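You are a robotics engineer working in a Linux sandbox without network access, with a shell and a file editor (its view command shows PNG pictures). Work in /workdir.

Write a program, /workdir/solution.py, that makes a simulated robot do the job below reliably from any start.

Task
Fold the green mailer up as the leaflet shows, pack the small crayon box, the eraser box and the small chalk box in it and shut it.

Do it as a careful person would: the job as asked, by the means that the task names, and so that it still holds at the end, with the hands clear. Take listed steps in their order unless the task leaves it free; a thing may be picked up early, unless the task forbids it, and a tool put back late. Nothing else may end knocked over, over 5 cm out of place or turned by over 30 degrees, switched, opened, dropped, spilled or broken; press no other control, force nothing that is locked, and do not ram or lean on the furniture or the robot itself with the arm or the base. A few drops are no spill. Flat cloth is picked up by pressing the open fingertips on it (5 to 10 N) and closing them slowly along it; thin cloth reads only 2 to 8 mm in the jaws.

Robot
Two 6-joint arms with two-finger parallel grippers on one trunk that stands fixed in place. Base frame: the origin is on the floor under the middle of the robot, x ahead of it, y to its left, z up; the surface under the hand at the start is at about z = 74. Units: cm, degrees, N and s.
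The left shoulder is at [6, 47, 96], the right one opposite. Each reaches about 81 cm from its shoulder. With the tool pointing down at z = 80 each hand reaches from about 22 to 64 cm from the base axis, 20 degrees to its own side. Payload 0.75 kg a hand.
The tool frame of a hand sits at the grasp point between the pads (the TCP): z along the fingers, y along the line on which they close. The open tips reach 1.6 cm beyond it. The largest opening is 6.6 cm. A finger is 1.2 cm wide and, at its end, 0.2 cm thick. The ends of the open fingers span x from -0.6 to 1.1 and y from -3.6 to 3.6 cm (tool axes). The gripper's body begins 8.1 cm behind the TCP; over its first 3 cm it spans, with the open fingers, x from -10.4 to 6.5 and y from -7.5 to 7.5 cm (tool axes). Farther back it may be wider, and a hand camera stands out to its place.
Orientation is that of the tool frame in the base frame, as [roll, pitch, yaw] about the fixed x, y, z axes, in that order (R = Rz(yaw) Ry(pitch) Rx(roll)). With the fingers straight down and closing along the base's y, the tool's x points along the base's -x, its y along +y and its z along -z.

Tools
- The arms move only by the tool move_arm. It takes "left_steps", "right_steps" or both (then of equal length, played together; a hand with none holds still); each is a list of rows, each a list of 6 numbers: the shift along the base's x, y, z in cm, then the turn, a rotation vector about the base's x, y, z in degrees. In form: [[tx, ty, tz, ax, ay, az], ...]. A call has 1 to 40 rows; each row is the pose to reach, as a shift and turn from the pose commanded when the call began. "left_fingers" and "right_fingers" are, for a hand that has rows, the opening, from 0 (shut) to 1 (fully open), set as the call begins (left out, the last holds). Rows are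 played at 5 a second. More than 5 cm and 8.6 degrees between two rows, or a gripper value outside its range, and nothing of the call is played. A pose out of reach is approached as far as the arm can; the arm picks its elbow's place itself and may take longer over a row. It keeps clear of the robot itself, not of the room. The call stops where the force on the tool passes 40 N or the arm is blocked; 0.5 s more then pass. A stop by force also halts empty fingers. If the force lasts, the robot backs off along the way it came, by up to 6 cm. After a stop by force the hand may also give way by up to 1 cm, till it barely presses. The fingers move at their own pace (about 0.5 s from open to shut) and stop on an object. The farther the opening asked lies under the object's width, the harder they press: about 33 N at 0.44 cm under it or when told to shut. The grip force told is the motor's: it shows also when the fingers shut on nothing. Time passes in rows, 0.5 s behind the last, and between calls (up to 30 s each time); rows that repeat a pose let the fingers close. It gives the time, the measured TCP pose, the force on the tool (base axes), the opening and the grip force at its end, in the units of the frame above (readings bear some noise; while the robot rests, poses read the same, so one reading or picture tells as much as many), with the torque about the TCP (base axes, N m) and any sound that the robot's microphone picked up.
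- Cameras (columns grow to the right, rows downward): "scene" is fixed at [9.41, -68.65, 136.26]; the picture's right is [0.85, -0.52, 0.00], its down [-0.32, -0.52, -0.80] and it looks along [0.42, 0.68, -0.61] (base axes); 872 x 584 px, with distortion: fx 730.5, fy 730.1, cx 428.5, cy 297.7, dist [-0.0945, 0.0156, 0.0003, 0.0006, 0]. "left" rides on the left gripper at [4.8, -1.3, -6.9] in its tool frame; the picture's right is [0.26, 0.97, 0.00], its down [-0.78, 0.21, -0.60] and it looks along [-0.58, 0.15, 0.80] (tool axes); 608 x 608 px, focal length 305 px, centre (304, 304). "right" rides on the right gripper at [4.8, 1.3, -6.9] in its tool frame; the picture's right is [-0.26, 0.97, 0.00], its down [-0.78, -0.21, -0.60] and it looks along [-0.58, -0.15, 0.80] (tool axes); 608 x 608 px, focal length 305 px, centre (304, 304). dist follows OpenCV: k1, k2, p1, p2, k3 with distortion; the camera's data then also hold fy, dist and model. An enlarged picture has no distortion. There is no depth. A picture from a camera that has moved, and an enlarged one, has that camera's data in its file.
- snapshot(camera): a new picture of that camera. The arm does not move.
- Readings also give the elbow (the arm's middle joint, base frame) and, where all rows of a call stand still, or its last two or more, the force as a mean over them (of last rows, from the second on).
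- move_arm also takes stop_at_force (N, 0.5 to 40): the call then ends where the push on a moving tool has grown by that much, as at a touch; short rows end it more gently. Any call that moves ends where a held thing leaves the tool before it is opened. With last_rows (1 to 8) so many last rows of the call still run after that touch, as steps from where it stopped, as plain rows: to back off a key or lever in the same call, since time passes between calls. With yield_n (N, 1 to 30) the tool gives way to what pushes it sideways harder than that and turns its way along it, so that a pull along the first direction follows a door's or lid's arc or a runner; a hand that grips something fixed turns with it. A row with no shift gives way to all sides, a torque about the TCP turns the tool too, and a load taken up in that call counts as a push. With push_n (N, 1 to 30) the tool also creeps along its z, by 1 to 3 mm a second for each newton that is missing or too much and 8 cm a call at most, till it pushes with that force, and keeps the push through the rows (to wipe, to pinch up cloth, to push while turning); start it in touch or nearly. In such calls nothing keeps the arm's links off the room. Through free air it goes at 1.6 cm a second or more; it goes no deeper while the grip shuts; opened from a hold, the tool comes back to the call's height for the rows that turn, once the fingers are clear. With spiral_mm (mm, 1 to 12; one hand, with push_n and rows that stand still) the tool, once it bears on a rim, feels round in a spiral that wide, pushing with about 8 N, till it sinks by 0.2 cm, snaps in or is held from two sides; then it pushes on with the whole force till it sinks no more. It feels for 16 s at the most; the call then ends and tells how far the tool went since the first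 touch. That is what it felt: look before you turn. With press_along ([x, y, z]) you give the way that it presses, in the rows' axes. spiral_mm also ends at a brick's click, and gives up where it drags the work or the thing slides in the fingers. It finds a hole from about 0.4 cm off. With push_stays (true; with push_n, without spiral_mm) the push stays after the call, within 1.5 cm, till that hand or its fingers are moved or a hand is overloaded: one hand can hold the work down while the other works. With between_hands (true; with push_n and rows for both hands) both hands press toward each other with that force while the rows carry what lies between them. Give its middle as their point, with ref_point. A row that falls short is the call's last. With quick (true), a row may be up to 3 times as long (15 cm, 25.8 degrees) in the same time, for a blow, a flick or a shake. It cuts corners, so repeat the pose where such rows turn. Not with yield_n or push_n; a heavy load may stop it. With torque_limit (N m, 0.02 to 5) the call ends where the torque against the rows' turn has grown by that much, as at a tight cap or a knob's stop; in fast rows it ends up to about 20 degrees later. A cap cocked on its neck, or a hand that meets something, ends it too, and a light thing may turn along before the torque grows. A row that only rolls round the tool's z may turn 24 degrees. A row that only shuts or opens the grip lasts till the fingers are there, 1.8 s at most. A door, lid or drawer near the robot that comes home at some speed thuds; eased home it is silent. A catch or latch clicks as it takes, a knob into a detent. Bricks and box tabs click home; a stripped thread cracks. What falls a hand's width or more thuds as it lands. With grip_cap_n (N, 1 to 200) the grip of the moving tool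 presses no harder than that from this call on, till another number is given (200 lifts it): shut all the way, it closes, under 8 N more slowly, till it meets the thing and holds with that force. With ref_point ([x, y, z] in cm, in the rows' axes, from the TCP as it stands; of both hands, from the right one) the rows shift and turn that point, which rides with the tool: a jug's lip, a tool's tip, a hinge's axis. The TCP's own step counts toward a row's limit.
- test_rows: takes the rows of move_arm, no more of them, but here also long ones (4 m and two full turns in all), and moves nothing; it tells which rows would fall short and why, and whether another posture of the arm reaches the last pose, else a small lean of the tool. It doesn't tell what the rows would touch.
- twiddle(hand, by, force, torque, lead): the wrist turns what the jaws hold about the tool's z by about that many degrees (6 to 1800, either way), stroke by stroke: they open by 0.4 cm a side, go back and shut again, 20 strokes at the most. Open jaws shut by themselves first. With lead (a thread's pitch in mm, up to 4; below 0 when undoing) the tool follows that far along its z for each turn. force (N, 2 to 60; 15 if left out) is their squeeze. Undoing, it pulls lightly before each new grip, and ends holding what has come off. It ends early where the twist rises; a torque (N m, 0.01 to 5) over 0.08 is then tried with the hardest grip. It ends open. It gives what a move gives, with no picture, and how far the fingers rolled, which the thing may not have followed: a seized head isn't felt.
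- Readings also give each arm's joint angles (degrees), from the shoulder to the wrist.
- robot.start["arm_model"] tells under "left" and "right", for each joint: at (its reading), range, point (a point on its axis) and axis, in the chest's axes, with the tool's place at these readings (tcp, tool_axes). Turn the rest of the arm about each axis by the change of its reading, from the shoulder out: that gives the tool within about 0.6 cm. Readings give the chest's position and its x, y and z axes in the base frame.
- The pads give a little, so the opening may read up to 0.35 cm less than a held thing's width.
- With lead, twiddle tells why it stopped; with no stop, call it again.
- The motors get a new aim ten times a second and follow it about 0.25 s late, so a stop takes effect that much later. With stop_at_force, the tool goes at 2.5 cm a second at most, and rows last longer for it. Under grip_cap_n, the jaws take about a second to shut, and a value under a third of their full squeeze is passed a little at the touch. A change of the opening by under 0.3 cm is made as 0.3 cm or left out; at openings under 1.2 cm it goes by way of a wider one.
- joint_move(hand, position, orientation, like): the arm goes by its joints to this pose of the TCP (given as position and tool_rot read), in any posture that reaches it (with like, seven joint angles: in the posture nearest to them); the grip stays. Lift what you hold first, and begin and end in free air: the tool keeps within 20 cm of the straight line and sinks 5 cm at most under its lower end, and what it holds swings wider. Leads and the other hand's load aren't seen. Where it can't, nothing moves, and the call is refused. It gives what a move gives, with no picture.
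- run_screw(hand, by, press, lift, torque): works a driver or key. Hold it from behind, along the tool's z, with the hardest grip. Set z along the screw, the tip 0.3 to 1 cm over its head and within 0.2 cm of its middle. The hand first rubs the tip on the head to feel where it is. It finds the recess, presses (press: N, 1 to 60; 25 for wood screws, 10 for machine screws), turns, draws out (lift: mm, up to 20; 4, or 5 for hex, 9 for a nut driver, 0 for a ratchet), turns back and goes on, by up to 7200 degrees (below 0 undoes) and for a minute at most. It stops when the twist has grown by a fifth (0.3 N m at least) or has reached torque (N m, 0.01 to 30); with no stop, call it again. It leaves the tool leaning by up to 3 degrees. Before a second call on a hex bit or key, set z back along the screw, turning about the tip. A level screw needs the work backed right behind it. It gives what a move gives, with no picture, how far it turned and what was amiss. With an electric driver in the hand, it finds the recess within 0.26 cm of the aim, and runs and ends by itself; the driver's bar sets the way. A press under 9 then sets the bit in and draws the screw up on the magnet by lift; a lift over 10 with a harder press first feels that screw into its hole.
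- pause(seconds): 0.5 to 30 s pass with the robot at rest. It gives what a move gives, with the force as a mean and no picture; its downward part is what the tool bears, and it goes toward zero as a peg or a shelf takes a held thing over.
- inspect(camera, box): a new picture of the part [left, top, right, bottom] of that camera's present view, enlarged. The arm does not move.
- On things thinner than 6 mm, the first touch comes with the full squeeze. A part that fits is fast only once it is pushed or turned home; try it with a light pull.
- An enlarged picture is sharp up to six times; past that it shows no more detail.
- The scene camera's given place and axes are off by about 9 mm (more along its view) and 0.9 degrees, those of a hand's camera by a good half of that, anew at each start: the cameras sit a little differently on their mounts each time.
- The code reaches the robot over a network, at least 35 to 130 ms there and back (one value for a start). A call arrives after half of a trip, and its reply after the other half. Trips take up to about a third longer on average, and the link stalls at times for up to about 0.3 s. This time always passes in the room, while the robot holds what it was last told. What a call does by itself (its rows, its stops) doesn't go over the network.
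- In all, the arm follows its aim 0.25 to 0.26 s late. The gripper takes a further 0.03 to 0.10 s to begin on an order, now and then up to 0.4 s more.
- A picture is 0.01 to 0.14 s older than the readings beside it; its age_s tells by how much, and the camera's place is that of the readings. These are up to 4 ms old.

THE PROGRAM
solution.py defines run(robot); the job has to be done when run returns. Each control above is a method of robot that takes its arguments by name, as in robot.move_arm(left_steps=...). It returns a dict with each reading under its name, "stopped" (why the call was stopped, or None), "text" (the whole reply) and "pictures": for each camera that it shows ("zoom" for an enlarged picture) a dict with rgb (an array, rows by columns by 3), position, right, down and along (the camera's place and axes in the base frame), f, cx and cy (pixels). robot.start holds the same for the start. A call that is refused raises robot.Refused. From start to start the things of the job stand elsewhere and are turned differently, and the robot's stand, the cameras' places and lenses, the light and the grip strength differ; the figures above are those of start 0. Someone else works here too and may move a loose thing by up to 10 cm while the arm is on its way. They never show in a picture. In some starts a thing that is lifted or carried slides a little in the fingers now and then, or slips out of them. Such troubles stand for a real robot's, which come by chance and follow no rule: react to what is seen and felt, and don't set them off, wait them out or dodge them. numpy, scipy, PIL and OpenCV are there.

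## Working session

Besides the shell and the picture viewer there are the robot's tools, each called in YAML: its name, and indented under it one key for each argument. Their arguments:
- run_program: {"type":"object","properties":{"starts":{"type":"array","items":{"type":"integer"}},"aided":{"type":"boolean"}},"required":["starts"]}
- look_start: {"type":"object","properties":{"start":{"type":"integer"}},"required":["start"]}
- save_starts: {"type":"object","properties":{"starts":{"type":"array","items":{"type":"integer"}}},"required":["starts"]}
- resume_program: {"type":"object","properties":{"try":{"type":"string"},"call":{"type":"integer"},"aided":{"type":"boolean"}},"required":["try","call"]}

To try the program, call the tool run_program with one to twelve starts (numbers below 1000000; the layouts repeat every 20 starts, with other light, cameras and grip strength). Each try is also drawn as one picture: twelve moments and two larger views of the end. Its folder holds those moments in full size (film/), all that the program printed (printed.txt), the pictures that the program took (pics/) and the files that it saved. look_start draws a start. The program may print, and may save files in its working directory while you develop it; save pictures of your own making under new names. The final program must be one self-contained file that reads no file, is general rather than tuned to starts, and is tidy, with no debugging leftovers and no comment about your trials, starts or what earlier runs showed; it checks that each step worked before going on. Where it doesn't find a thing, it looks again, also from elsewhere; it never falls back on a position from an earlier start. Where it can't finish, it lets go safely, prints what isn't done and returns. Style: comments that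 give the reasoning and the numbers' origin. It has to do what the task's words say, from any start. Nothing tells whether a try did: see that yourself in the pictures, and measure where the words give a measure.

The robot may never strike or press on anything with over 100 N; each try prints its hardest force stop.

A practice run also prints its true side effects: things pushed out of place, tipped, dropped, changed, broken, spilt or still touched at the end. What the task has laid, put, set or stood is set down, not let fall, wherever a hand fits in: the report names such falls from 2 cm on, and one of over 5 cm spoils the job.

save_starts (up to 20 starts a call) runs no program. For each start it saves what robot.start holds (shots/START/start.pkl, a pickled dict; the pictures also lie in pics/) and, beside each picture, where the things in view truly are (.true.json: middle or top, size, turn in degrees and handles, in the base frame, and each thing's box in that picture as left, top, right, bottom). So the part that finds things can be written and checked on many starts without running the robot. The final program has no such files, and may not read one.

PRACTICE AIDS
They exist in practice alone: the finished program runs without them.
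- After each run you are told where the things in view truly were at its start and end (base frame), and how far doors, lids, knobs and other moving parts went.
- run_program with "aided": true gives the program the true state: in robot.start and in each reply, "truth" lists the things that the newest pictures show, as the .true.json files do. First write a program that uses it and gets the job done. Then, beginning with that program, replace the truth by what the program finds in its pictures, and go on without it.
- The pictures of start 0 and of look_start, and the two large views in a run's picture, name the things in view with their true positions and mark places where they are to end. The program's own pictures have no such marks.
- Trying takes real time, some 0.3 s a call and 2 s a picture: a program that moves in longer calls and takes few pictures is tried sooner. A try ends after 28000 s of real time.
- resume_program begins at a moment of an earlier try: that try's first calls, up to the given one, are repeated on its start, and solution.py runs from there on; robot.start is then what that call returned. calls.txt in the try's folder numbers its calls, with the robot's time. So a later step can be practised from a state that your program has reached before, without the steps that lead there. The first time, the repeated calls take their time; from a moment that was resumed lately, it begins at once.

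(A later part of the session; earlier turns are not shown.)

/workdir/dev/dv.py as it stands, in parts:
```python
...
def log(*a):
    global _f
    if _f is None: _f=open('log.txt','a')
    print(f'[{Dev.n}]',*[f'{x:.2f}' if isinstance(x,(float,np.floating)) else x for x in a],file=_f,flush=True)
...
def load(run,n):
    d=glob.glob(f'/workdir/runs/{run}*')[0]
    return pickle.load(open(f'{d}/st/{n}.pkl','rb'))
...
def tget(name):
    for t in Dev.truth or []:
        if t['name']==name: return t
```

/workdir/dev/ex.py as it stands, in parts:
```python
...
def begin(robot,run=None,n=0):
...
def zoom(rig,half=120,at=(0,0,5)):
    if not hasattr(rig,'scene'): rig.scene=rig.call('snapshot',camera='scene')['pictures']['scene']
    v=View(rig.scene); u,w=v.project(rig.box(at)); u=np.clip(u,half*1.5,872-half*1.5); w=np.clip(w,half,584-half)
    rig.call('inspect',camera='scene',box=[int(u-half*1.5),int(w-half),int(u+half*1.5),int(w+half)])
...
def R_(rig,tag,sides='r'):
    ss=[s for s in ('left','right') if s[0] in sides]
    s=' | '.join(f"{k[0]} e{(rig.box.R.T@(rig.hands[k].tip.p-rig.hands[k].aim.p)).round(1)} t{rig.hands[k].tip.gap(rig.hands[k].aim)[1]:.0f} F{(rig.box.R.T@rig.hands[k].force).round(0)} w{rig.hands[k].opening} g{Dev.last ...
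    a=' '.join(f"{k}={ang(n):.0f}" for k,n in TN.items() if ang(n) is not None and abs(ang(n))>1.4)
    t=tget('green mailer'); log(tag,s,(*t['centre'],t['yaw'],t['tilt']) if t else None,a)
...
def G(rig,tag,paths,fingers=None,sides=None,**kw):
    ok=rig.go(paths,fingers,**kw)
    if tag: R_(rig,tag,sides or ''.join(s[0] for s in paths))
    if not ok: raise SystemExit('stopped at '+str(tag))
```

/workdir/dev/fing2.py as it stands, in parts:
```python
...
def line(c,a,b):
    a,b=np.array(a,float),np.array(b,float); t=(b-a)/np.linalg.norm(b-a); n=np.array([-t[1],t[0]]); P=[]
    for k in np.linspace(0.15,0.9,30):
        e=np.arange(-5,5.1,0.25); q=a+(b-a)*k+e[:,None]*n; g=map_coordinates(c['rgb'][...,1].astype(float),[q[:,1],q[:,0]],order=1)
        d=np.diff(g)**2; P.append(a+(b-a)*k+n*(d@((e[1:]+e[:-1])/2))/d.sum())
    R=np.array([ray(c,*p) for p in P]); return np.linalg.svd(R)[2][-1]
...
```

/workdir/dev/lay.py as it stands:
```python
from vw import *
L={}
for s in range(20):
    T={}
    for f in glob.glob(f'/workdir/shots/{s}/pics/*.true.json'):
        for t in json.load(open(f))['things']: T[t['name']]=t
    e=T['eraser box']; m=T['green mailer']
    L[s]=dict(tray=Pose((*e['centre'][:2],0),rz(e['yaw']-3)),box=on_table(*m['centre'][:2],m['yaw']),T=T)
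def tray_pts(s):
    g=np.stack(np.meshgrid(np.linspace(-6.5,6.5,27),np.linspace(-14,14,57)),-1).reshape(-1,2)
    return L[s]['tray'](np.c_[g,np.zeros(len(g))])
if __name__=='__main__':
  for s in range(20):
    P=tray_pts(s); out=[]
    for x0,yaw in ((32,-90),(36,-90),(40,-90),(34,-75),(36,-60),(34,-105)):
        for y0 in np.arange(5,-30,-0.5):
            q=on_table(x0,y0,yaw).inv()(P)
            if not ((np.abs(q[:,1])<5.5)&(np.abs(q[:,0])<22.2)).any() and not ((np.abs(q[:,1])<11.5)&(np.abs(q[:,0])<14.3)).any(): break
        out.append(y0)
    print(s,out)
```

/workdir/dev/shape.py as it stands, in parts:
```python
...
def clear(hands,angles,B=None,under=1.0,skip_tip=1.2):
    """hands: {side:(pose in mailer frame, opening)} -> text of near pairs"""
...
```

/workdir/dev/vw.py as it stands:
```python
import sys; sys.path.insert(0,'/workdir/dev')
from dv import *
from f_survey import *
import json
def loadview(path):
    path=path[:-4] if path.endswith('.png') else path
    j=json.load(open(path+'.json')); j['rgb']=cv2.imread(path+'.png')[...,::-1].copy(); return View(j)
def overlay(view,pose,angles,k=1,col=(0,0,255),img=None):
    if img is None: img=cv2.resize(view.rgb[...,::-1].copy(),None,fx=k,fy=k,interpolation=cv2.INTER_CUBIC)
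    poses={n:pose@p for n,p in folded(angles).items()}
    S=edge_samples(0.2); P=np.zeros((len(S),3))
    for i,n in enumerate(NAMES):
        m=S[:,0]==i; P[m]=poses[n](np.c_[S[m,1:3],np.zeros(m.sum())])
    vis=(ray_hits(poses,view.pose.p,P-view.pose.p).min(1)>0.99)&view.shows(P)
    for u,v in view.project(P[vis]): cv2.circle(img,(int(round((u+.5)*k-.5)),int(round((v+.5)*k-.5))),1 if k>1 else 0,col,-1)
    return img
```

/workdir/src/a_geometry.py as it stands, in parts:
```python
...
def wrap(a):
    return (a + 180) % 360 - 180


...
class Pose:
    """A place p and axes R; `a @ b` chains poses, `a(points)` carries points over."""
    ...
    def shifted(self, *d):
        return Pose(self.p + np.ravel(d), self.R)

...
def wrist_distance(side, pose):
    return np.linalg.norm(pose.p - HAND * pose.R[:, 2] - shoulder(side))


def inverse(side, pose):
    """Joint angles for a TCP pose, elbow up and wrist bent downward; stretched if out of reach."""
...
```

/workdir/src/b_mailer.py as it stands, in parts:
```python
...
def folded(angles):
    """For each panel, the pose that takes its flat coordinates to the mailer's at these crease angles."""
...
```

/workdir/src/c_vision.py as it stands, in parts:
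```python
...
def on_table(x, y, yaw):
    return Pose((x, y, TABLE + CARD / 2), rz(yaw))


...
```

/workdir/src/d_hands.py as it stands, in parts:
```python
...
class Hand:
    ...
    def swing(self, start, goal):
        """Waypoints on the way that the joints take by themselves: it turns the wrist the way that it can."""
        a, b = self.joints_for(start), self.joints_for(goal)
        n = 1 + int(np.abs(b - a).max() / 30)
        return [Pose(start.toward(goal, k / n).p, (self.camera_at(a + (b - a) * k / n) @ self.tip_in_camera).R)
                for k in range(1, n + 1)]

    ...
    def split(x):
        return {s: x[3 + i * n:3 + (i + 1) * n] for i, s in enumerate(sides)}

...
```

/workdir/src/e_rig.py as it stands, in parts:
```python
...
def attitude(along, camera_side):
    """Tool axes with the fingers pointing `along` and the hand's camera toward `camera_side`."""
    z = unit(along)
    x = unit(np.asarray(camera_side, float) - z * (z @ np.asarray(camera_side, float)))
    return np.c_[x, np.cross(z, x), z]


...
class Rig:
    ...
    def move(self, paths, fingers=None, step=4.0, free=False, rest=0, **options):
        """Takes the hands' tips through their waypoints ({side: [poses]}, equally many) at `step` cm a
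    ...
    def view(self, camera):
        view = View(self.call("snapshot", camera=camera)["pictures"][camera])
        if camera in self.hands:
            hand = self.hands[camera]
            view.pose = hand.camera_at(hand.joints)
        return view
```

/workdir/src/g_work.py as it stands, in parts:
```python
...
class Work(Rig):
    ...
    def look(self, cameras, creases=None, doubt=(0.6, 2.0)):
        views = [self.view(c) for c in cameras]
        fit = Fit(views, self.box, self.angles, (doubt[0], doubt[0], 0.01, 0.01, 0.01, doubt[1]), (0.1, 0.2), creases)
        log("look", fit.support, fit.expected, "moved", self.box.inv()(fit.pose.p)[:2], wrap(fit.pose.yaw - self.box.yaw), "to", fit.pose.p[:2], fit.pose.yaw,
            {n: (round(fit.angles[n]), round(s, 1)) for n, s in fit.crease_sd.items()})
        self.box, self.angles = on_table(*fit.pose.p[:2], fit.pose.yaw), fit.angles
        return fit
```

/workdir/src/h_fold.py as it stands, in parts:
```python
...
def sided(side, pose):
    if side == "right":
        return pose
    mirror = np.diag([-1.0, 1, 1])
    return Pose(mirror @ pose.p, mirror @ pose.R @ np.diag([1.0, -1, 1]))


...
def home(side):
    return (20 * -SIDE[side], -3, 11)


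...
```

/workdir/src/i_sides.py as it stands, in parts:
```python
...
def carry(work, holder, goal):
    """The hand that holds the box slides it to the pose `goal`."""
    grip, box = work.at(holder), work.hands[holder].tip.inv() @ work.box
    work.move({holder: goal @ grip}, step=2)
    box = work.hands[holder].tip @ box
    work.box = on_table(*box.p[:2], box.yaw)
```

```bash
cd /workdir; cat > /tmp/t.py <<'E'
from shape import *
from ex import *
A=dict(front=90,back=90,earFL=90,earFR=90,earBL=90,earBR=90,outerL=90,topL=78,innerL=101,outerR=90,topR=79,innerR=100)
for side,y0s in (('left',(-5,-10,-15)),('right',(-10,-20))):
  for y0 in y0s:
    B=on_table(37,y0,-90)
    for name,R in (('back45',ry(45)@CAM_BACK),('front50',ry(50)@CAM_FRONT),('out60',ry(60)@CAM_RIGHT),('out20',ry(20)@CAM_RIGHT),('in50',ry(50)@CAM_LEFT),('astride',CAM_BACK)):
        T=sided(side,Pose((7.4,-1.5,5.7),R)); tool=B@T@NOMINAL_TIP.inv()
        print(side,y0,name,inverse(side,tool).round(),round(wrist_distance(side,tool)),clear({side:(T,0)},A,B))
E
dev/py /tmp/t.py
```

```text
left -5 back45 [ 45.  33. 105.  80.  30. 157.] 41 l.f-1-earFL:0.7 l.f-1-outerL:0.3 l.f-1-topL:-0.0 l.f-1-innerL:0.0 l.f+1-topL:0.7 l.f+1-innerL:0.7
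left -5 front50 [ 43.  35. 106.  91.  34. -35.] 41 l.f-1-topL:0.6 l.f-1-innerL:0.6 l.f+1-earFL:0.7 l.f+1-outerL:0.2 l.f+1-topL:-0.1 l.f+1-innerL:-0.1
left -5 out60 [  41.   37.  110.  108.   43. -143.] 40 l.f-1-earFL:0.5 l.f-1-outerL:-0.1 l.f-1-topL:-0.1 l.f-1-innerL:-0.1 l.f+1-earFL:0.8 l.f+1-outerL:-0.1 l.f+1-topL:-0.1 l.f+1-innerL:-0.1 l.rail-wingL:0.8
left -5 out20 [ 52.  36.  87.  18.  43. -50.] 48 l.f-1-outerL:0.9 l.f-1-topL:0.5 l.f-1-innerL:0.5 l.f+1-outerL:0.9 l.f+1-topL:0.5 l.f+1-innerL:0.5 l.rail-lid:0.0 l.rail-tuck:0.2 l.rail-wingL:0.1
left -5 in50 [ 43.  35. 107.  92.  34.  53.] 41 l.f-1-earFL:1.0 l.f-1-outerL:-0.1 l.f-1-topL:-0.1 l.f-1-innerL:0.0 l.f+1-earFL:0.6 l.f+1-outerL:-0.1 l.f+1-topL:-0.1 l.f+1-innerL:0.0 l.rail-wingL:0.0
left -5 astride [  57.   45.   67.   -0.   68. -123.] 54 l.f-1-topL:1.0 l.f-1-innerL:1.0 l.cam-lid:0.4 l.cam-tuck:0.4 l.cam-wingL:0.4
left -10 back45 [ 50.  38.  95.  73.  29. 168.] 45 l.f-1-earFL:0.7 l.f-1-outerL:0.3 l.f-1-topL:-0.0 l.f-1-innerL:0.0 l.f+1-topL:0.7 l.f+1-innerL:0.7 l REACH d45 q[ 38.  95.  73.  29. 168.]
left -10 front50 [ 48.  39.  97.  86.  31. -25.] 45 l.f-1-topL:0.6 l.f-1-innerL:0.6 l.f+1-earFL:0.7 l.f+1-outerL:0.2 l.f+1-topL:-0.1 l.f+1-innerL:-0.1
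left -10 out60 [  46.   41.  101.  107.   39. -137.] 43 l.f-1-earFL:0.5 l.f-1-outerL:-0.1 l.f-1-topL:-0.1 l.f-1-innerL:-0.1 l.f+1-earFL:0.8 l.f+1-outerL:-0.1 l.f+1-topL:-0.1 l.f+1-innerL:-0.1 l.rail-wingL:0.8
left -10 out20 [ 55.  43.  73.  15.  48. -43.] 52 l.f-1-outerL:0.9 l.f-1-topL:0.5 l.f-1-innerL:0.5 l.f+1-outerL:0.9 l.f+1-topL:0.5 l.f+1-innerL:0.5 l.rail-lid:0.0 l.rail-tuck:0.2 l.rail-wingL:0.1
left -10 in50 [48. 39. 98. 88. 31. 63.] 44 l.f-1-earFL:1.0 l.f-1-outerL:-0.1 l.f-1-topL:-0.1 l.f-1-innerL:0.0 l.f+1-earFL:0.6 l.f+1-outerL:-0.1 l.f+1-topL:-0.1 l.f+1-innerL:0.0 l.rail-wingL:0.0
left -10 astride [  60.   56.   46.   -0.   78. -120.] 58 l.f-1-topL:1.0 l.f-1-innerL:1.0 l.cam-lid:0.4 l.cam-tuck:0.4 l.cam-wingL:0.4
left -15 back45 [  53.   44.   84.   63.   28. -178.] 49 l.f-1-earFL:0.7 l.f-1-outerL:0.3 l.f-1-topL:-0.0 l.f-1-innerL:0.0 l.f+1-topL:0.7 l.f+1-innerL:0.7 l REACH d49 q[  44.   84.   63.   28. -178.]
left -15 front50 [ 52.  45.  85.  78.  29. -13.] 48 l.f-1-topL:0.6 l.f-1-innerL:0.6 l.f+1-earFL:0.7 l.f+1-outerL:0.2 l.f+1-topL:-0.1 l.f+1-innerL:-0.1
left -15 out60 [  51.   46.   90.  104.   34. -129.] 47 l.f-1-earFL:0.5 l.f-1-outerL:-0.1 l.f-1-topL:-0.1 l.f-1-innerL:-0.1 l.f+1-earFL:0.8 l.f+1-outerL:-0.1 l.f+1-topL:-0.1 l.f+1-innerL:-0.1 l.rail-wingL:0.8
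left -15 out20 [ 58.  52.  56.  13.  55. -38.] 56 l.f-1-outerL:0.9 l.f-1-topL:0.5 l.f-1-innerL:0.5 l.f+1-outerL:0.9 l.f+1-topL:0.5 l.f+1-innerL:0.5 l.rail-lid:0.0 l.rail-tuck:0.2 l.rail-wingL:0.1
left -15 in50 [52. 44. 87. 79. 29. 75.] 48 l.f-1-earFL:1.0 l.f-1-outerL:-0.1 l.f-1-topL:-0.1 l.f-1-innerL:0.0 l.f+1-earFL:0.6 l.f+1-outerL:-0.1 l.f+1-topL:-0.1 l.f+1-innerL:0.0 l.rail-wingL:0.0
left -15 astride [  62.   74.   11.   -0.   95. -118.] 62 l.f-1-topL:1.0 l.f-1-innerL:1.0 l.cam-lid:0.4 l.cam-tuck:0.4 l.cam-wingL:0.4 l REACH d62 q[  74.   11.   -0.   95. -118.]
right -10 back45 [ 26.  23. 127.  82.  40. 135.] 32 r.f-1-topR:0.7 r.f-1-innerR:0.7 r.f+1-earFR:0.7 r.f+1-outerR:0.3 r.f+1-topR:-0.0 r.f+1-innerR:0.0
right -10 front50 [ 23.  26. 126.  88.  45. -53.] 33 r.f-1-earFR:0.7 r.f-1-outerR:0.2 r.f-1-topR:-0.1 r.f-1-innerR:-0.0 r.f+1-topR:0.6 r.f+1-innerR:0.6
right -10 out60 [  20.   30.  128.   97.   55. -155.] 32 r.f-1-earFR:0.8 r.f-1-outerR:-0.1 r.f-1-topR:-0.1 r.f-1-innerR:-0.1 r.f+1-earFR:0.5 r.f+1-outerR:-0.1 r.f+1-topR:-0.1 r.f+1-innerR:-0.1 r.rail-wingR:0.8
right -10 out20 [ 37.  21. 115.  28.  35. -75.] 37 r.f-1-outerR:0.9 r.f-1-topR:0.5 r.f-1-innerR:0.5 r.f+1-outerR:0.9 r.f+1-topR:0.5 r.f+1-innerR:0.5 r.rail-lid:0.0 r.rail-tuck:0.2 r.rail-wingR:0.1
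right -10 in50 [ 23.  26. 127.  88.  45.  36.] 32 r.f-1-earFR:0.6 r.f-1-outerR:-0.1 r.f-1-topR:-0.1 r.f-1-innerR:0.0 r.f+1-earFR:1.0 r.f+1-outerR:-0.1 r.f+1-topR:-0.1 r.f+1-innerR:0.0 r.rail-wingR:0.0
right -10 astride [  45.   25.  104.   -0.   51. -135.] 42 r.f+1-topR:1.0 r.f+1-innerR:1.0 r.cam-lid:0.4 r.cam-tuck:0.4 r.cam-wingR:0.4
right -20 back45 [  8.  20. 133.  72.  47. 127.] 29 r.f-1-topR:0.7 r.f-1-innerR:0.7 r.f+1-earFR:0.7 r.f+1-outerR:0.3 r.f+1-topR:-0.0 r.f+1-innerR:0.0
right -20 front50 [  6.  24. 132.  75.  52. -58.] 30 r.f-1-earFR:0.7 r.f-1-outerR:0.2 r.f-1-topR:-0.1 r.f-1-innerR:-0.0 r.f+1-topR:0.6 r.f+1-innerR:0.6
right -20 out60 [   2.   29.  132.   81.   61. -158.] 30 r.f-1-earFR:0.8 r.f-1-outerR:-0.1 r.f-1-topR:-0.1 r.f-1-innerR:-0.1 r.f+1-earFR:0.5 r.f+1-outerR:-0.1 r.f+1-topR:-0.1 r.f+1-innerR:-0.1 r.rail-wingR:0.8
right -20 out20 [ 23.  14. 127.  33.  36. -93.] 32 r.f-1-outerR:0.9 r.f-1-topR:0.5 r.f-1-innerR:0.5 r.f+1-outerR:0.9 r.f+1-topR:0.5 r.f+1-innerR:0.5 r.rail-lid:0.0 r.rail-tuck:0.2 r.rail-wingR:0.1
right -20 in50 [  5.  24. 133.  76.  52.  30.] 30 r.f-1-earFR:0.6 r.f-1-outerR:-0.1 r.f-1-topR:-0.1 r.f-1-innerR:0.0 r.f+1-earFR:1.0 r.f+1-outerR:-0.1 r.f+1-topR:-0.1 r.f+1-innerR:0.0 r.rail-wingR:0.0
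right -20 astride [  34.   16.  119.   -0.   44. -146.] 36 r.f+1-topR:1.0 r.f+1-innerR:1.0 r.cam-lid:0.4 r.cam-tuck:0.4 r.cam-wingR:0.4
```

```bash
cd /workdir; cat > solution.py <<'E'
import sys; sys.path.insert(0,'/workdir/dev')
from ex import *
def run(robot):
    rig=begin(robot,'048',251)
    rig.box=load('048',250).box
    s='left'
    def P(z,x=7.4): return sided(s,Pose((x,-1.5,z),ry(50)@CAM_FRONT))
    G(rig,'pre',{s:rig.via(s,home(s),P(8.5,9))},{s:0},free=True)
    G(rig,'above',{s:P(6.3)},step=1,free=True)
    for z in (5.4,4.9,4.4,3.9):
        G(rig,f'z{z}',{s:P(z)},step=0.5,rest=2)
    G(rig,'up',{s:[P(6.5),P(8.5,9)]},step=1,free=True)
    zoom(rig,70,(-9,1,5)); R_(rig,'end','lr')
E
```

```text
(no output)
```

resume_program:
  try: "048_start2"
  call: 251
  aided: true

```text
start 2: the program ran to its end; ended at 703 s after 8 calls; force stops 0; side effects: kit mailer lid is still touched; kit mailer right dust is still touched; picture: runs/050_start2/film.png
truly, at the start (base frame, cm): green mailer middle [34.3, -12.4, 74.1], turned -92.0 degrees; small crayon box middle [48.3, 23.2, 75.2], turned -99.0 degrees; green mailer inside top [34.7, -12.4, 74.3], turned -92.0 degrees; eraser box middle [39.9, 25.0, 75.2], turned -99.0 degrees; small chalk box middle [32.1, 26.8, 75.2], turned -99.0 degrees; green mailer left front ear middle [26.8, -0.9, 74.1], turned to -0.0 degrees (shut 90.0, open 0.0); green mailer front wall middle [26.3, -12.2, 74.1], turned to 0.0 degrees (shut 90.0, open 0.0); green mailer left outer wall middle [34.7, -0.1, 74.1], turned to -0.0 degrees (shut 90.0, open 0.0); green mailer left wall top middle [34.8, 3.1, 74.1], turned to -0.0 degrees (shut 90.0, open 0.0); green mailer left inner wall middle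 [34.9, 6.2, 74.1], turned to -0.0 degrees (shut 90.0, open 0.0); green mailer left back ear middle [42.6, -1.4, 74.1], turned to 0.0 degrees (shut 90.0, open 0.0); green mailer back wall middle [42.4, -12.6, 74.1], turned to -0.0 degrees (shut 90.0, open 0.0); green mailer right front ear middle [26.1, -23.4, 74.1], turned to -0.0 degrees (shut 90.0, open 0.0); green mailer right outer wall middle [34.0, -24.6, 74.1], turned to -0.0 degrees (shut 90.0, open 0.0); supply tray middle [39.9, 25.0, 74.5], turned -102.0 degrees; green mailer right wall top middle [33.9, -27.9, 74.1], turned to -0.0 degrees (shut 90.0, open 0.0)
truly, at the end (base frame, cm): green mailer middle [36.8, -9.7, 74.1], turned -90.0 degrees; small crayon box middle [48.3, 23.2, 75.2], turned -99.0 degrees; green mailer inside top [37.2, -9.7, 74.3], turned -90.0 degrees; eraser box middle [39.9, 25.0, 75.2], turned -99.0 degrees; small chalk box middle [32.1, 26.8, 75.2], turned -99.0 degrees; green mailer right lid wing middle [41.7, -20.0, 85.0], turned to 0.5 degrees (shut 90.0, open 0.0); green mailer left wall top middle [36.9, -0.7, 79.9], turned to 94.1 degrees (shut 90.0, open 0.0); green mailer right wall top middle [36.8, -18.7, 80.0], turned to 79.3 degrees (shut 90.0, open 0.0); green mailer left lid wing middle [41.8, 0.6, 85.0], turned to 0.1 degrees (shut 90.0, open 0.0); green mailer left outer wall middle [36.9, -0.4, 77.1], turned to 89.5 degrees (shut 90.0, open 0.0); green mailer left inner wall middle [36.9, -1.1, 77.1], turned to 85.2 degrees (shut 90.0, open 0.0); green mailer right back ear middle [39.7, -18.7, 76.9], turned to 89.5 degrees (shut 90.0, open 0.0); green mailer left front ear middle [33.9, -0.7, 76.9], turned to 89.4 degrees (shut 90.0, open 0.0); green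 mailer right inner wall middle [36.8, -18.3, 77.3], turned to 99.8 degrees (shut 90.0, open 0.0); green mailer left back ear middle [39.8, -0.7, 76.9], turned to 89.4 degrees (shut 90.0, open 0.0); green mailer right outer wall middle [36.8, -19.1, 77.1], turned to 89.6 degrees (shut 90.0, open 0.0)
truly, parts that move: green mailer left front ear turns from 90 (shut) to 0 (open) degrees: -0 at the start, -0 to 90.1 on the way, 89.4 at the end; green mailer front wall turns from 90 (shut) to 0 (open) degrees: 0 at the start, 0 to 0 on the way, 0 at the end; green mailer left outer wall turns from 90 (shut) to 0 (open) degrees: -0 at the start, -0 to 90.5 on the way, 89.5 at the end; green mailer left wall top turns from 90 (shut) to 0 (open) degrees: -0 at the start, -0 to 94.1 on the way, 94.1 at the end; green mailer left inner wall turns from 90 (shut) to 0 (open) degrees: -0 at the start, -0 to 101.2 on the way, 85.2 at the end; green mailer left back ear turns from 90 (shut) to 0 (open) degrees: 0 at the start, 0 to 90.1 on the way, 89.4 at the end; green mailer back wall turns from 90 (shut) to 0 (open) degrees: -0 at the start, -0 to 90.1 on the way, 90.1 at the end; green mailer right front ear turns from 90 (shut) to 0 (open) degrees: -0 at the start, -0 to -0 on the way, -0 at the end
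```

```bash
cd /workdir; dev/lg 220
```

```text
050_start2
[252] pre l e[0. 0. 0.] t0 F[-4. -2. 0.] w0.0 g26 (36.9, -9.8, 74.1, -90.0, 0) lid=2 earFL=89 earBL=90 outerL=90 topL=78 innerL=101 earBR=90 outerR=90 topR=79 innerR=100
[253] above l e[0. 0. 0.] t0 F[-3. -2. 3.] w0.0 g25 (36.9, -9.8, 74.1, -90.0, 0) lid=2 earFL=89 earBL=90 outerL=90 topL=78 innerL=101 earBR=90 outerR=90 topR=79 innerR=100
[254] NOTE heard: click
[254] z5.4 l e[0.1 0. 0.1] t0 F[0. 0. 3.] w0.0 g26 (36.9, -9.8, 74.1, -90.0, 0) lid=2 earFL=89 earBL=89 outerL=90 topL=80 innerL=99 earBR=90 outerR=90 topR=79 innerR=100
[255] z4.9 l e[0.3 0.1 0.5] t1 F[-2. -3. 5.] w0.0 g26 (36.9, -9.8, 74.1, -90.0, 0) lid=2 earFL=90 earBL=90 outerL=90 topL=81 innerL=99 earBR=90 outerR=90 topR=79 innerR=100
[256] z4.4 l e[0.4 0.1 0.9] t1 F[-6. -5. 9.] w0.0 g26 (36.9, -9.8, 74.1, -90.0, 0) lid=2 earFL=90 earBL=90 outerL=90 topL=89 innerL=90 earBR=90 outerR=90 topR=79 innerR=100
[257] z3.9 l e[0.6 0.2 1.3] t1 F[-8. -5. 13.] w0.0 g26 (36.9, -9.8, 74.1, -90.0, 0) lid=2 earFL=90 earBL=90 outerL=90 topL=94 innerL=85 earBR=90 outerR=90 topR=79 innerR=100
[258] up l e[0. 0. 0.] t0 F[3. 3. -3.] w0.0 g26 (36.8, -9.7, 74.1, -90.0, 0) lid=2 earFL=89 earBL=89 outerL=90 topL=94 innerL=85 earBR=90 outerR=90 topR=79 innerR=100
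[259] end l e[0. 0. 0.] t0 F[3. 3. -3.] w0.0 g26 | r e[-0.2 0.5 0.3] t1 F[1. -1. 3.] w0.22 g34 (36.8, -9.7, 74.1, -90.0, 0) lid=2 earFL=89 earBL=89 outerL=90 topL=94 innerL=85 earBR=90 outerR=90 topR=79 innerR=100
```

```bash
cd /workdir; python3 - <<'E'
import json,glob
j=json.load(open(glob.glob('shots/2/pics/*scene*.true.json')[0]))
for k,v in j.items():
    if k!='things': print(k,v)
for t in j['things']:
    if 'wall' not in t['name'] and 'ear' not in t['name']: print(t)
E
sed -n 1,40p runs/050_start2/printed.txt | cut -c1-400; ls runs/050_start2 runs/050_start2/pics
```

```text
time_s 0.0
{'name': 'green mailer', 'centre': [34.3, -12.4, 74.1], 'size': [18.6, 10.3, 0.3], 'yaw': -92.0, 'tilt': 0, 'foot_top_z': [74.0, 74.3], 'box': [343, 369, 423, 500]}
{'name': 'small crayon box', 'centre': [48.3, 23.2, 75.2], 'size': [9.0, 5.0, 1.7], 'yaw': -99.0, 'tilt': 0, 'foot_top_z': [74.4, 76.1], 'box': [431, 201, 464, 248]}
{'name': 'green mailer inside', 'top': [34.7, -12.4, 74.3], 'size': [14.2, 7.6], 'yaw': -92.0}
{'name': 'eraser box', 'centre': [39.9, 25.0, 75.2], 'size': [6.2, 4.2, 1.6], 'yaw': -99.0, 'tilt': 0, 'foot_top_z': [74.4, 76.0], 'box': [383, 203, 411, 237]}
{'name': 'small chalk box', 'centre': [32.1, 26.8, 75.2], 'size': [8.4, 3.6, 1.6], 'yaw': -99.0, 'tilt': 0, 'foot_top_z': [74.4, 76.0], 'box': [337, 195, 365, 239]}
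{'name': 'supply tray', 'centre': [39.9, 25.0, 74.5], 'size': [13.0, 28.0, 1.0], 'yaw': -102.0, 'tilt': 0, 'foot_top_z': [74.0, 75.0], 'box': [315, 188, 481, 260]}
runs/050_start2:
calls.txt
film
film.png
log.txt
pics
printed.txt
solution.py
st
texts.txt

runs/050_start2/pics:
310_zoom.json
310_zoom.png
318_zoom.json
318_zoom.png
```

```bash
cd /workdir; cat > /tmp/t.py <<'E'
from lay import *
im=np.full((4*330,5*330,3),255,np.uint8)
for s in range(20):
    T=L[s]['T']; o=vec((s%5)*330,(s//5)*330)
    def px(P): P=np.atleast_2d(P); return np.round(o+np.c_[165-P[:,1]*3.2,300-(P[:,0])*3.6]).astype(np.int32)
    cv2.rectangle(im,tuple(o.astype(int)),tuple((o+329).astype(int)),(200,200,200))
    for n,p in PANELS.items(): cv2.polylines(im,[px(L[s]['box'](np.c_[p['outline'],np.zeros(len(p['outline']))]))],True,(0,150,0))
    for n,t in T.items():
        if 'mailer' in n or 'size' not in t or 'centre' not in t: continue
        a,b=t['size'][:2]; c=Pose((*t['centre'][:2],0),rz(t['yaw']))([(a/2,b/2,0),(-a/2,b/2,0),(-a/2,-b/2,0),(a/2,-b/2,0)])
        cv2.polylines(im,[px(c)],True,(0,0,200) if 'box' in n else (0,0,0))
    cv2.line(im,tuple(px((17,-50))[0]),tuple(px((17,50))[0]),(100,100,100)); cv2.line(im,tuple(px((17,0))[0]),tuple(px((70,0))[0]),(220,220,220))
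    cv2.putText(im,str(s),tuple((o+(5,20)).astype(int)),0,0.6,(0,0,0),2)
    print(s,[ (n[:12],*t['centre'][:2],t['yaw']) for n,t in T.items() if 'mailer' not in n and 'centre' in t])
cv2.imwrite('/workdir/pics/lay.png',im)
E
dev/py /tmp/t.py
```

```text
0 [('small crayon', 46.8, 13.6, -129.0), ('eraser box', 40.3, 19.3, -129.0), ('small chalk ', 34.4, 24.6, -129.0), ('supply tray', 40.3, 19.3, -132.0)]
1 [('small crayon', 35.2, 31.2, 69.0), ('eraser box', 43.1, 27.6, 69.0), ('small chalk ', 50.4, 24.3, 69.0), ('supply tray', 43.1, 27.6, 66.0)]
2 [('small crayon', 48.3, 23.2, -99.0), ('eraser box', 39.9, 25.0, -99.0), ('small chalk ', 32.1, 26.8, -99.0), ('supply tray', 39.9, 25.0, -102.0)]
3 [('small crayon', 51.8, 23.3, -27.0), ('eraser box', 47.4, 15.9, -27.0), ('small chalk ', 43.4, 8.9, -27.0), ('supply tray', 47.4, 15.9, -30.0)]
4 [('small crayon', 39.1, 27.0, 3.0), ('eraser box', 39.1, 18.4, 3.0), ('small chalk ', 39.1, 10.4, 3.0), ('supply tray', 39.1, 18.4, 0.0)]
5 [('small crayon', 53.8, 33.5, -33.0), ('eraser box', 48.7, 26.5, -33.0), ('small chalk ', 44.0, 20.1, -33.0), ('supply tray', 48.7, 26.5, -36.0)]
6 [('small crayon', 49.5, 14.7, -75.0), ('eraser box', 41.0, 13.0, -75.0), ('small chalk ', 33.2, 11.4, -75.0)]
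7 [('small crayon', 32.8, 33.5, 20.0), ('eraser box', 35.3, 25.3, 20.0), ('small chalk ', 37.7, 17.7, 20.0), ('supply tray', 35.3, 25.3, 17.0)]
8 [('small crayon', 48.5, 30.7, -60.0), ('eraser box', 40.9, 26.8, -60.0), ('small chalk ', 33.8, 23.1, -60.0), ('supply tray', 40.9, 26.8, -63.0)]
9 [('small crayon', 38.6, 18.8, 101.0), ('eraser box', 47.1, 19.9, 101.0), ('small chalk ', 55.0, 21.0, 101.0)]
10 [('small crayon', 41.5, 9.4, -133.0), ('eraser box', 35.6, 15.6, -133.0), ('small chalk ', 30.1, 21.4, -133.0), ('supply tray', 35.6, 15.6, -136.0)]
11 [('small crayon', 33.3, 10.4, 107.0), ('eraser box', 41.7, 12.5, 107.0), ('small chalk ', 49.4, 14.5, 107.0), ('supply tray', 41.7, 12.5, 104.0)]
12 [('small crayon', 36.8, 21.9, 74.0), ('eraser box', 44.9, 19.0, 74.0), ('small chalk ', 52.4, 16.4, 74.0), ('supply tray', 44.9, 19.0, 71.0)]
13 [('small crayon', 39.5, 16.8, 119.0), ('eraser box', 47.3, 20.6, 119.0), ('small chalk ', 54.5, 24.1, 119.0)]
14 [('small crayon', 46.6, 25.6, 93.0), ('eraser box', 55.2, 25.5, 93.0), ('small chalk ', 63.2, 25.5, 93.0)]
15 [('small crayon', 34.6, 22.8, 91.0), ('eraser box', 43.2, 22.6, 91.0), ('small chalk ', 51.2, 22.4, 91.0), ('supply tray', 43.2, 22.6, 88.0)]
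16 [('small crayon', 35.4, 16.0, 131.0), ('eraser box', 42.1, 21.3, 131.0), ('small chalk ', 48.4, 26.3, 131.0), ('supply tray', 42.1, 21.3, 128.0)]
17 [('small crayon', 51.7, 22.6, -80.0), ('eraser box', 43.1, 21.5, -80.0), ('small chalk ', 35.2, 20.5, -80.0), ('supply tray', 43.1, 21.5, -83.0)]
18 [('small crayon', 44.1, 9.0, -94.0), ('eraser box', 35.6, 10.0, -94.0), ('small chalk ', 27.6, 10.9, -94.0), ('supply tray', 35.6, 10.0, -97.0)]
19 [('small crayon', 35.0, 14.8, 126.0), ('eraser box', 42.2, 19.5, 126.0), ('small chalk ', 48.9, 23.9, 126.0), ('supply tray', 42.2, 19.5, 123.0)]
```

View /workdir/pics/lay.png

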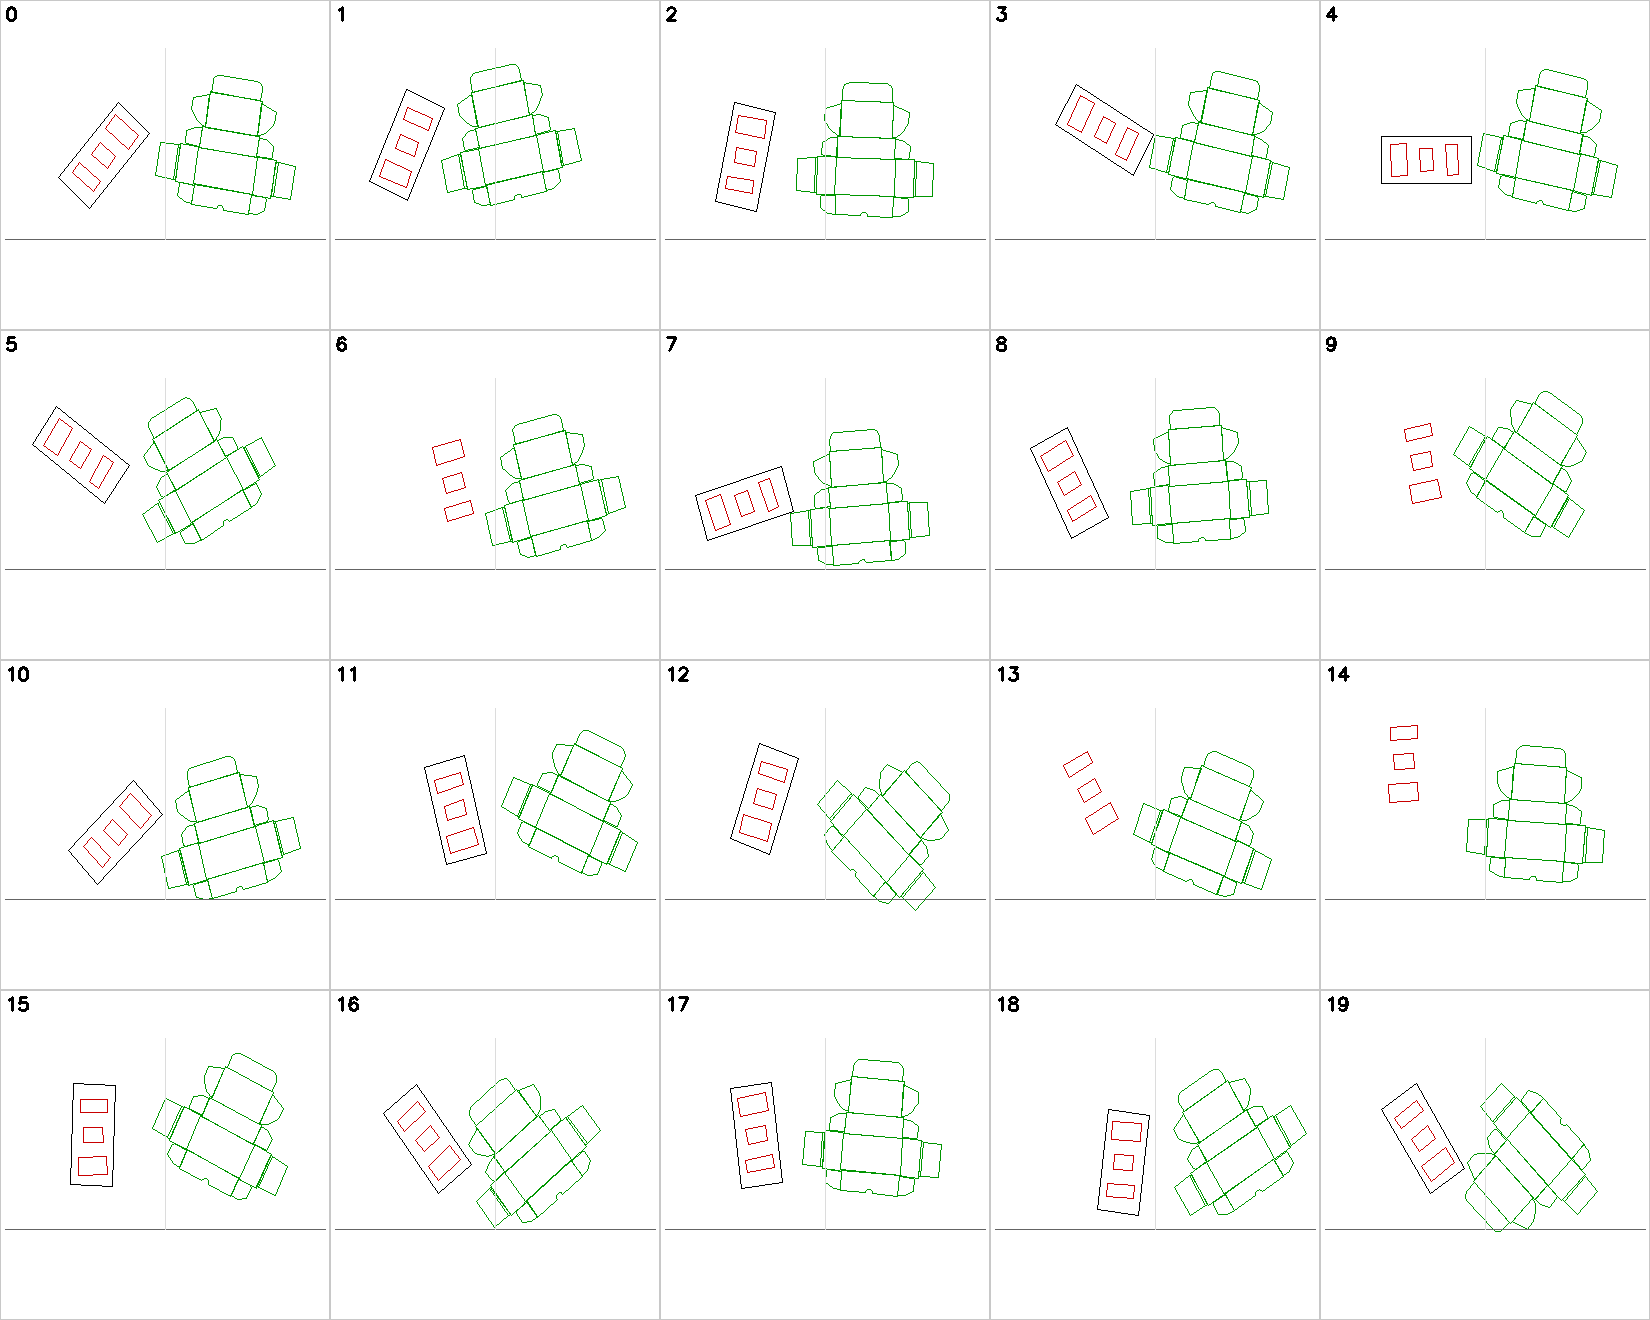

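```bash
cd /workdir; cat > /tmp/t.py <<'E'
from shape import *
from ex import *
from lay import L
A=dict(front=90,back=90,lid=-9,earFL=90,earFR=90,earBL=90,earBR=90,outerL=90,topL=90,innerL=90,outerR=90,topR=90,innerR=90)
def G_(lean): return Pose((0,0.2,0.7),rx(lean)@CAM_FRONT)
for B in (on_table(35,-9.5,-125),on_table(35,-9.5,-110)):
  print('maxy',B([(-9.44,5.3,0),(-9.44,-5.3,0)])[:,1])
  Rg=folded(A)['lid']@Pose((7,14.15,0),attitude((-sin(55),-cos(55),0),(-cos(55),sin(55),0)))
  for x,w,t,y in ((5.0,4.2,18,0.6),(-5.3,3.6,-18,0.5),(-0.3,5,0,0.35)):
    for dz in (0,4,8):
      T=Pose((x,y,0.14+w/2*sin(abs(t))+dz),ry(-t))@G_(26); tool=B@T@NOMINAL_TIP.inv()
      print(x,dz,inverse('left',tool).round(),round(wrist_distance('left',tool)),clear({'left':(T,w+.5),'right':(Rg,.2)},A,B).replace('r.f','\n      r.f',1).split('\n')[0], clear({'left':(T,w+.5),'right':(Rg,.2)},A,B).split()[-1])
  print(inverse('right',B@Rg@NOMINAL_TIP.inv()).round())
for s in range(20):
    out=[]
    for n in ('small crayon box','eraser box','small chalk box'):
        t=L[s]['T'][n]; o=[]
        for turn in (90,-90):
            T=Pose((*t['centre'][:2],74.4),rz(t['yaw']+turn))@G_(26); tool=T@NOMINAL_TIP.inv(); q=inverse('left',tool); d=wrist_distance('left',tool)
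            o.append((d,q))
        o.sort(key=lambda e:e[0])
        out.append(' / '.join(f'd{d:.0f} {q[3]:.0f},{q[4]:.0f},{q[5]:.0f}' for d,q in o))
    print(s,' | '.join(out))
E
dev/py /tmp/t.py
```

```text
maxy [-4.81  1.27]
5.0 0 [66. 57. 58.  2. 33. 34.] 56 l.f-1-topR:0.6 l.f-1-innerR:0.6 l.f+1-front:0.8 l.c+1-front:0.4 l.rail-front:0.4 l.d405-lid:0.9 l.d405-tuck:1.0  r.c+1-wingR:0.7
5.0 4 [66. 53. 58.  1. 37. 34.] 56  hands:4.0
5.0 8 [66. 50. 57.  1. 42. 34.] 56  hands:3.9
-5.3 0 [ 68.  60.  53. -34.  58.  45.] 57 l.f-1-front:0.7 l.c-1-front:0.4 l.f+1-topL:0.5 l.f+1-innerL:0.5 l.rail-front:0.3 l.d405-lid:1.0  r.c+1-wingR:0.7
-5.3 4 [ 68.  56.  53. -32.  61.  42.] 57  r.c+1-wingR:0.7
-5.3 8 [ 68.  53.  51. -31.  65.  39.] 57  r.c+1-wingR:0.7
-0.3 0 [ 67.  58.  57. -19.  45.  43.] 56 l.f-1-front:0.7 l.c-1-front:0.9 l.f+1-front:0.7 l.c+1-front:0.9  r.c+1-wingR:0.7
-0.3 4 [ 67.  54.  57. -18.  49.  41.] 56  r.c+1-wingR:0.7
-0.3 8 [ 67.  50.  55. -17.  53.  39.] 56  r.c+1-wingR:0.7
[ 31.  16. 144. 139.  39.  27.]
maxy [-2.44  1.18]
5.0 0 [ 68.  60.  53. -13.  38.  60.] 57 l.f-1-topR:0.6 l.f-1-innerR:0.6 l.f+1-front:0.8 l.c+1-front:0.4 l.rail-front:0.4 l.d405-lid:0.9 l.d405-tuck:1.0  r.c+1-wingR:0.7
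5.0 4 [ 68.  56.  53. -12.  42.  59.] 57  hands:4.0
5.0 8 [ 68.  53.  51. -11.  47.  57.] 57  hands:3.9
-5.3 0 [ 69.  65.  43. -33.  71.  56.] 58 l.f-1-front:0.7 l.c-1-front:0.4 l.f+1-topL:0.5 l.f+1-innerL:0.5 l.rail-front:0.3 l.d405-lid:1.0 l REACH d58 q[ 65.  43. -33.  71.  56.]  r.c+1-wingR:0.7
-5.3 4 [ 69.  61.  43. -32.  74.  54.] 58 l REACH d58 q[ 61.  43. -32.  74.  54.]  r.c+1-wingR:0.7
-5.3 8 [ 69.  58.  40. -32.  78.  51.] 59 l REACH d59 q[ 58.  40. -32.  78.  51.]  r.c+1-wingR:0.7
-0.3 0 [ 69.  61.  50. -24.  54.  60.] 57 l.f-1-front:0.7 l.c-1-front:0.9 l.f+1-front:0.7 l.c+1-front:0.9  r.c+1-wingR:0.7
-0.3 4 [ 69.  57.  49. -23.  58.  58.] 57  r.c+1-wingR:0.7
-0.3 8 [ 69.  54.  47. -22.  62.  56.] 58  r.c+1-wingR:0.7
[ 23.  21. 132. 105.  43.  43.]
0 d53 28,67,-112 / d54 -28,68,112 | d45 -31,56,122 / d45 31,56,-122 | d37 -35,47,130 / d37 35,48,-131
1 d33 41,42,-132 / d36 -33,48,137 | d42 35,50,-121 / d44 -30,57,128 | d50 31,59,-112 / d52 -27,67,119
2 d46 35,49,-104 / d52 -23,73,130 | d38 43,39,-114 / d45 -24,63,139 | d30 55,32,-125 / d38 -24,56,147
3 d43 -1,16,1 / d61 0,114,-180 | d43 -17,18,27 / d61 4,115,-171 | d45 -25,23,43 / d62 8,114,-163
4 d32 -64,20,103 / d46 12,72,-159 | d38 -48,28,95 / d51 16,77,-150 | d44 -39,38,89 / d55 18,84,-141
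5 d41 30,18,-48 / d58 -6,98,166 | d38 20,12,-27 / d56 -3,93,174 | d38 -7,10,10 / d56 1,91,-178
6 d47 33,35,-70 / d61 -15,110,144 | d41 40,25,-71 / d57 -11,92,156 | d37 47,16,-71 / d53 -8,85,164
7 d25 -74,24,132 / d37 18,57,-156 | d32 -53,31,117 / d42 21,62,-147 | d40 -42,39,108 / d48 22,68,-138
8 d39 46,27,-87 / d53 -14,82,152 | d33 61,18,-95 / d48 -11,75,160 | d28 87,11,-110 / d45 -7,72,168
9 d36 51,24,-92 / d51 -14,78,154 | d43 39,34,-85 / d56 -16,87,145 | d50 32,45,-80 / d62 -19,107,133
10 d52 29,64,-111 / d53 -27,68,116 | d44 33,53,-121 / d45 -30,57,125 | d36 37,45,-130 / d37 -34,49,134
11 d37 43,15,-64 / d54 -7,87,165 | d42 37,24,-67 / d58 -11,95,157 | d47 32,34,-67 / d62 -14,111,146
12 d37 44,39,-115 / d44 -24,62,139 | d46 35,48,-105 / d52 -24,72,130 | d54 30,60,-97 / d59 -23,87,119
13 d37 44,15,-65 / d54 -7,86,166 | d41 38,23,-68 / d57 -10,93,158 | d47 33,33,-68 / d61 -14,111,147
14 d42 40,39,-101 / d51 -21,74,138 | d50 33,51,-93 / d58 -21,88,128 | d58 27,67,-84 / d65 -23,102,119
15 d32 57,27,-112 / d44 -18,66,151 | d40 43,36,-101 / d50 -20,73,142 | d48 35,46,-94 / d56 -20,84,133
16 d34 16,5,-18 / d52 -1,83,178 | d36 42,11,-57 / d53 -5,85,170 | d39 40,19,-65 / d56 -8,90,163
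17 d47 36,41,-86 / d58 -18,90,138 | d39 45,30,-93 / d52 -16,78,148 | d33 60,22,-102 / d47 -14,72,156
18 d48 34,41,-81 / d60 -18,101,137 | d41 42,31,-86 / d54 -15,84,148 | d35 54,22,-93 / d50 -13,77,156
19 d34 29,7,-36 / d52 -2,84,176 | d37 41,14,-59 / d54 -6,87,168 | d41 38,22,-65 / d57 -9,93,160
```

```bash
cd /workdir; cat > solution.py <<'E'
import sys; sys.path.insert(0,'/workdir/dev')
from ex import *
ITEMS={'eraser':('eraser box',(4.2,6.2,1.6),5.0,18),'chalk':('small chalk box',(3.6,8.4,1.6),-5.3,-18),'crayon':('small crayon box',(5,9,1.7),-0.3,0)}
def lidg(back,lid): return folded({'back':back,'lid':lid})['lid']@Pose((7,14.15,0),attitude((-sin(55),-cos(55),0),(-cos(55),sin(55),0)))
def run(robot):
    rig=begin(robot,'050',259)
    s='left'; h=rig.hands[s]
    rig.angles.update(front=89,back=90,lid=0,topL=90,innerL=90)
    rig.move({s:rig.hands[s].swing(h.aim,Pose((38,18,92),DOWN))},{s:6.6},free=True)
    rig.view('left')
    T={k:tget(v[0]) for k,v in ITEMS.items()}; log(T)
    carry(rig,'right',on_table(34,-9.5,-135)); R_(rig,'carried')
    G(rig,'lean',{'right':[lidg(90,-15).shifted(0,0,-0.5),lidg(90,-15).shifted(0,-0.7,-0.5)]},step=1)
    rig.angles['lid']=-15; rig.box=rig.box@Pose((0,-0.4,0))
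    for k,(name,(w,l,t),x,tilt) in ITEMS.items():
        c=T[k]; grip=Pose((0,0.2,0.7),rx(22)@CAM_FRONT)
        cands=[Pose((c['centre'][0]+.3,c['centre'][1]-.3,74.4),rz(c['yaw']+a))@grip for a in (90,-90)]
        P=min(cands,key=lambda p:wrist_distance(s,p))
        rig.move({s:h.swing(h.aim,P.shifted(0,0,9))},{s:6.6},free=True); rig.view(s)
        rig.move({s:P},step=2,free=True); rig.view(s)
        rig.move({s:P},{s:0},rest=5,grip_cap_n=15); R_(rig,'grip','l')
        rig.move({s:P.shifted(0,0,9)},step=2,free=True); rig.view(s); R_(rig,'up','l'); log(tget(name))
        Q=Pose((x,5.01-0.3-l/2 if k!='eraser' else 0.6,0.14+w/2*sin(abs(tilt))),ry(-tilt))@grip
        front=Pose((-8,-9,10),Q.R)
        G(rig,'over',{s:rig.swing(s,rig.at(s),front)+[Q.shifted(0,-1.0,8)]},free=True)
        rig.look([s],{'front':2,'back':2,'lid':5,'tuck':5})
        G(rig,'down',{s:[Q.shifted(0,0,6.2),Q]},step=1.5); log(tget(name))
        G(rig,'open',{s:Q},{s:w+0.55},rest=3); rig.view(s); log(tget(name))
        G(rig,'out',{s:[Q.shifted(-np.sin(np.radians(tilt))*7,-0.5,7),front]},step=2,free=True); rig.view(s); log(tget(name))
    zoom(rig,80,(0,0,5)); R_(rig,'end','lr')
    for k,v in ITEMS.items():
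        c=tget(v[0]); m=tget('green mailer')
        if c and m: log(k,on_table(*m['centre'][:2],m['yaw']).inv()(c['centre']),wrap(c['yaw']-m['yaw']),c['tilt'])
E
```

```text
(no output)
```

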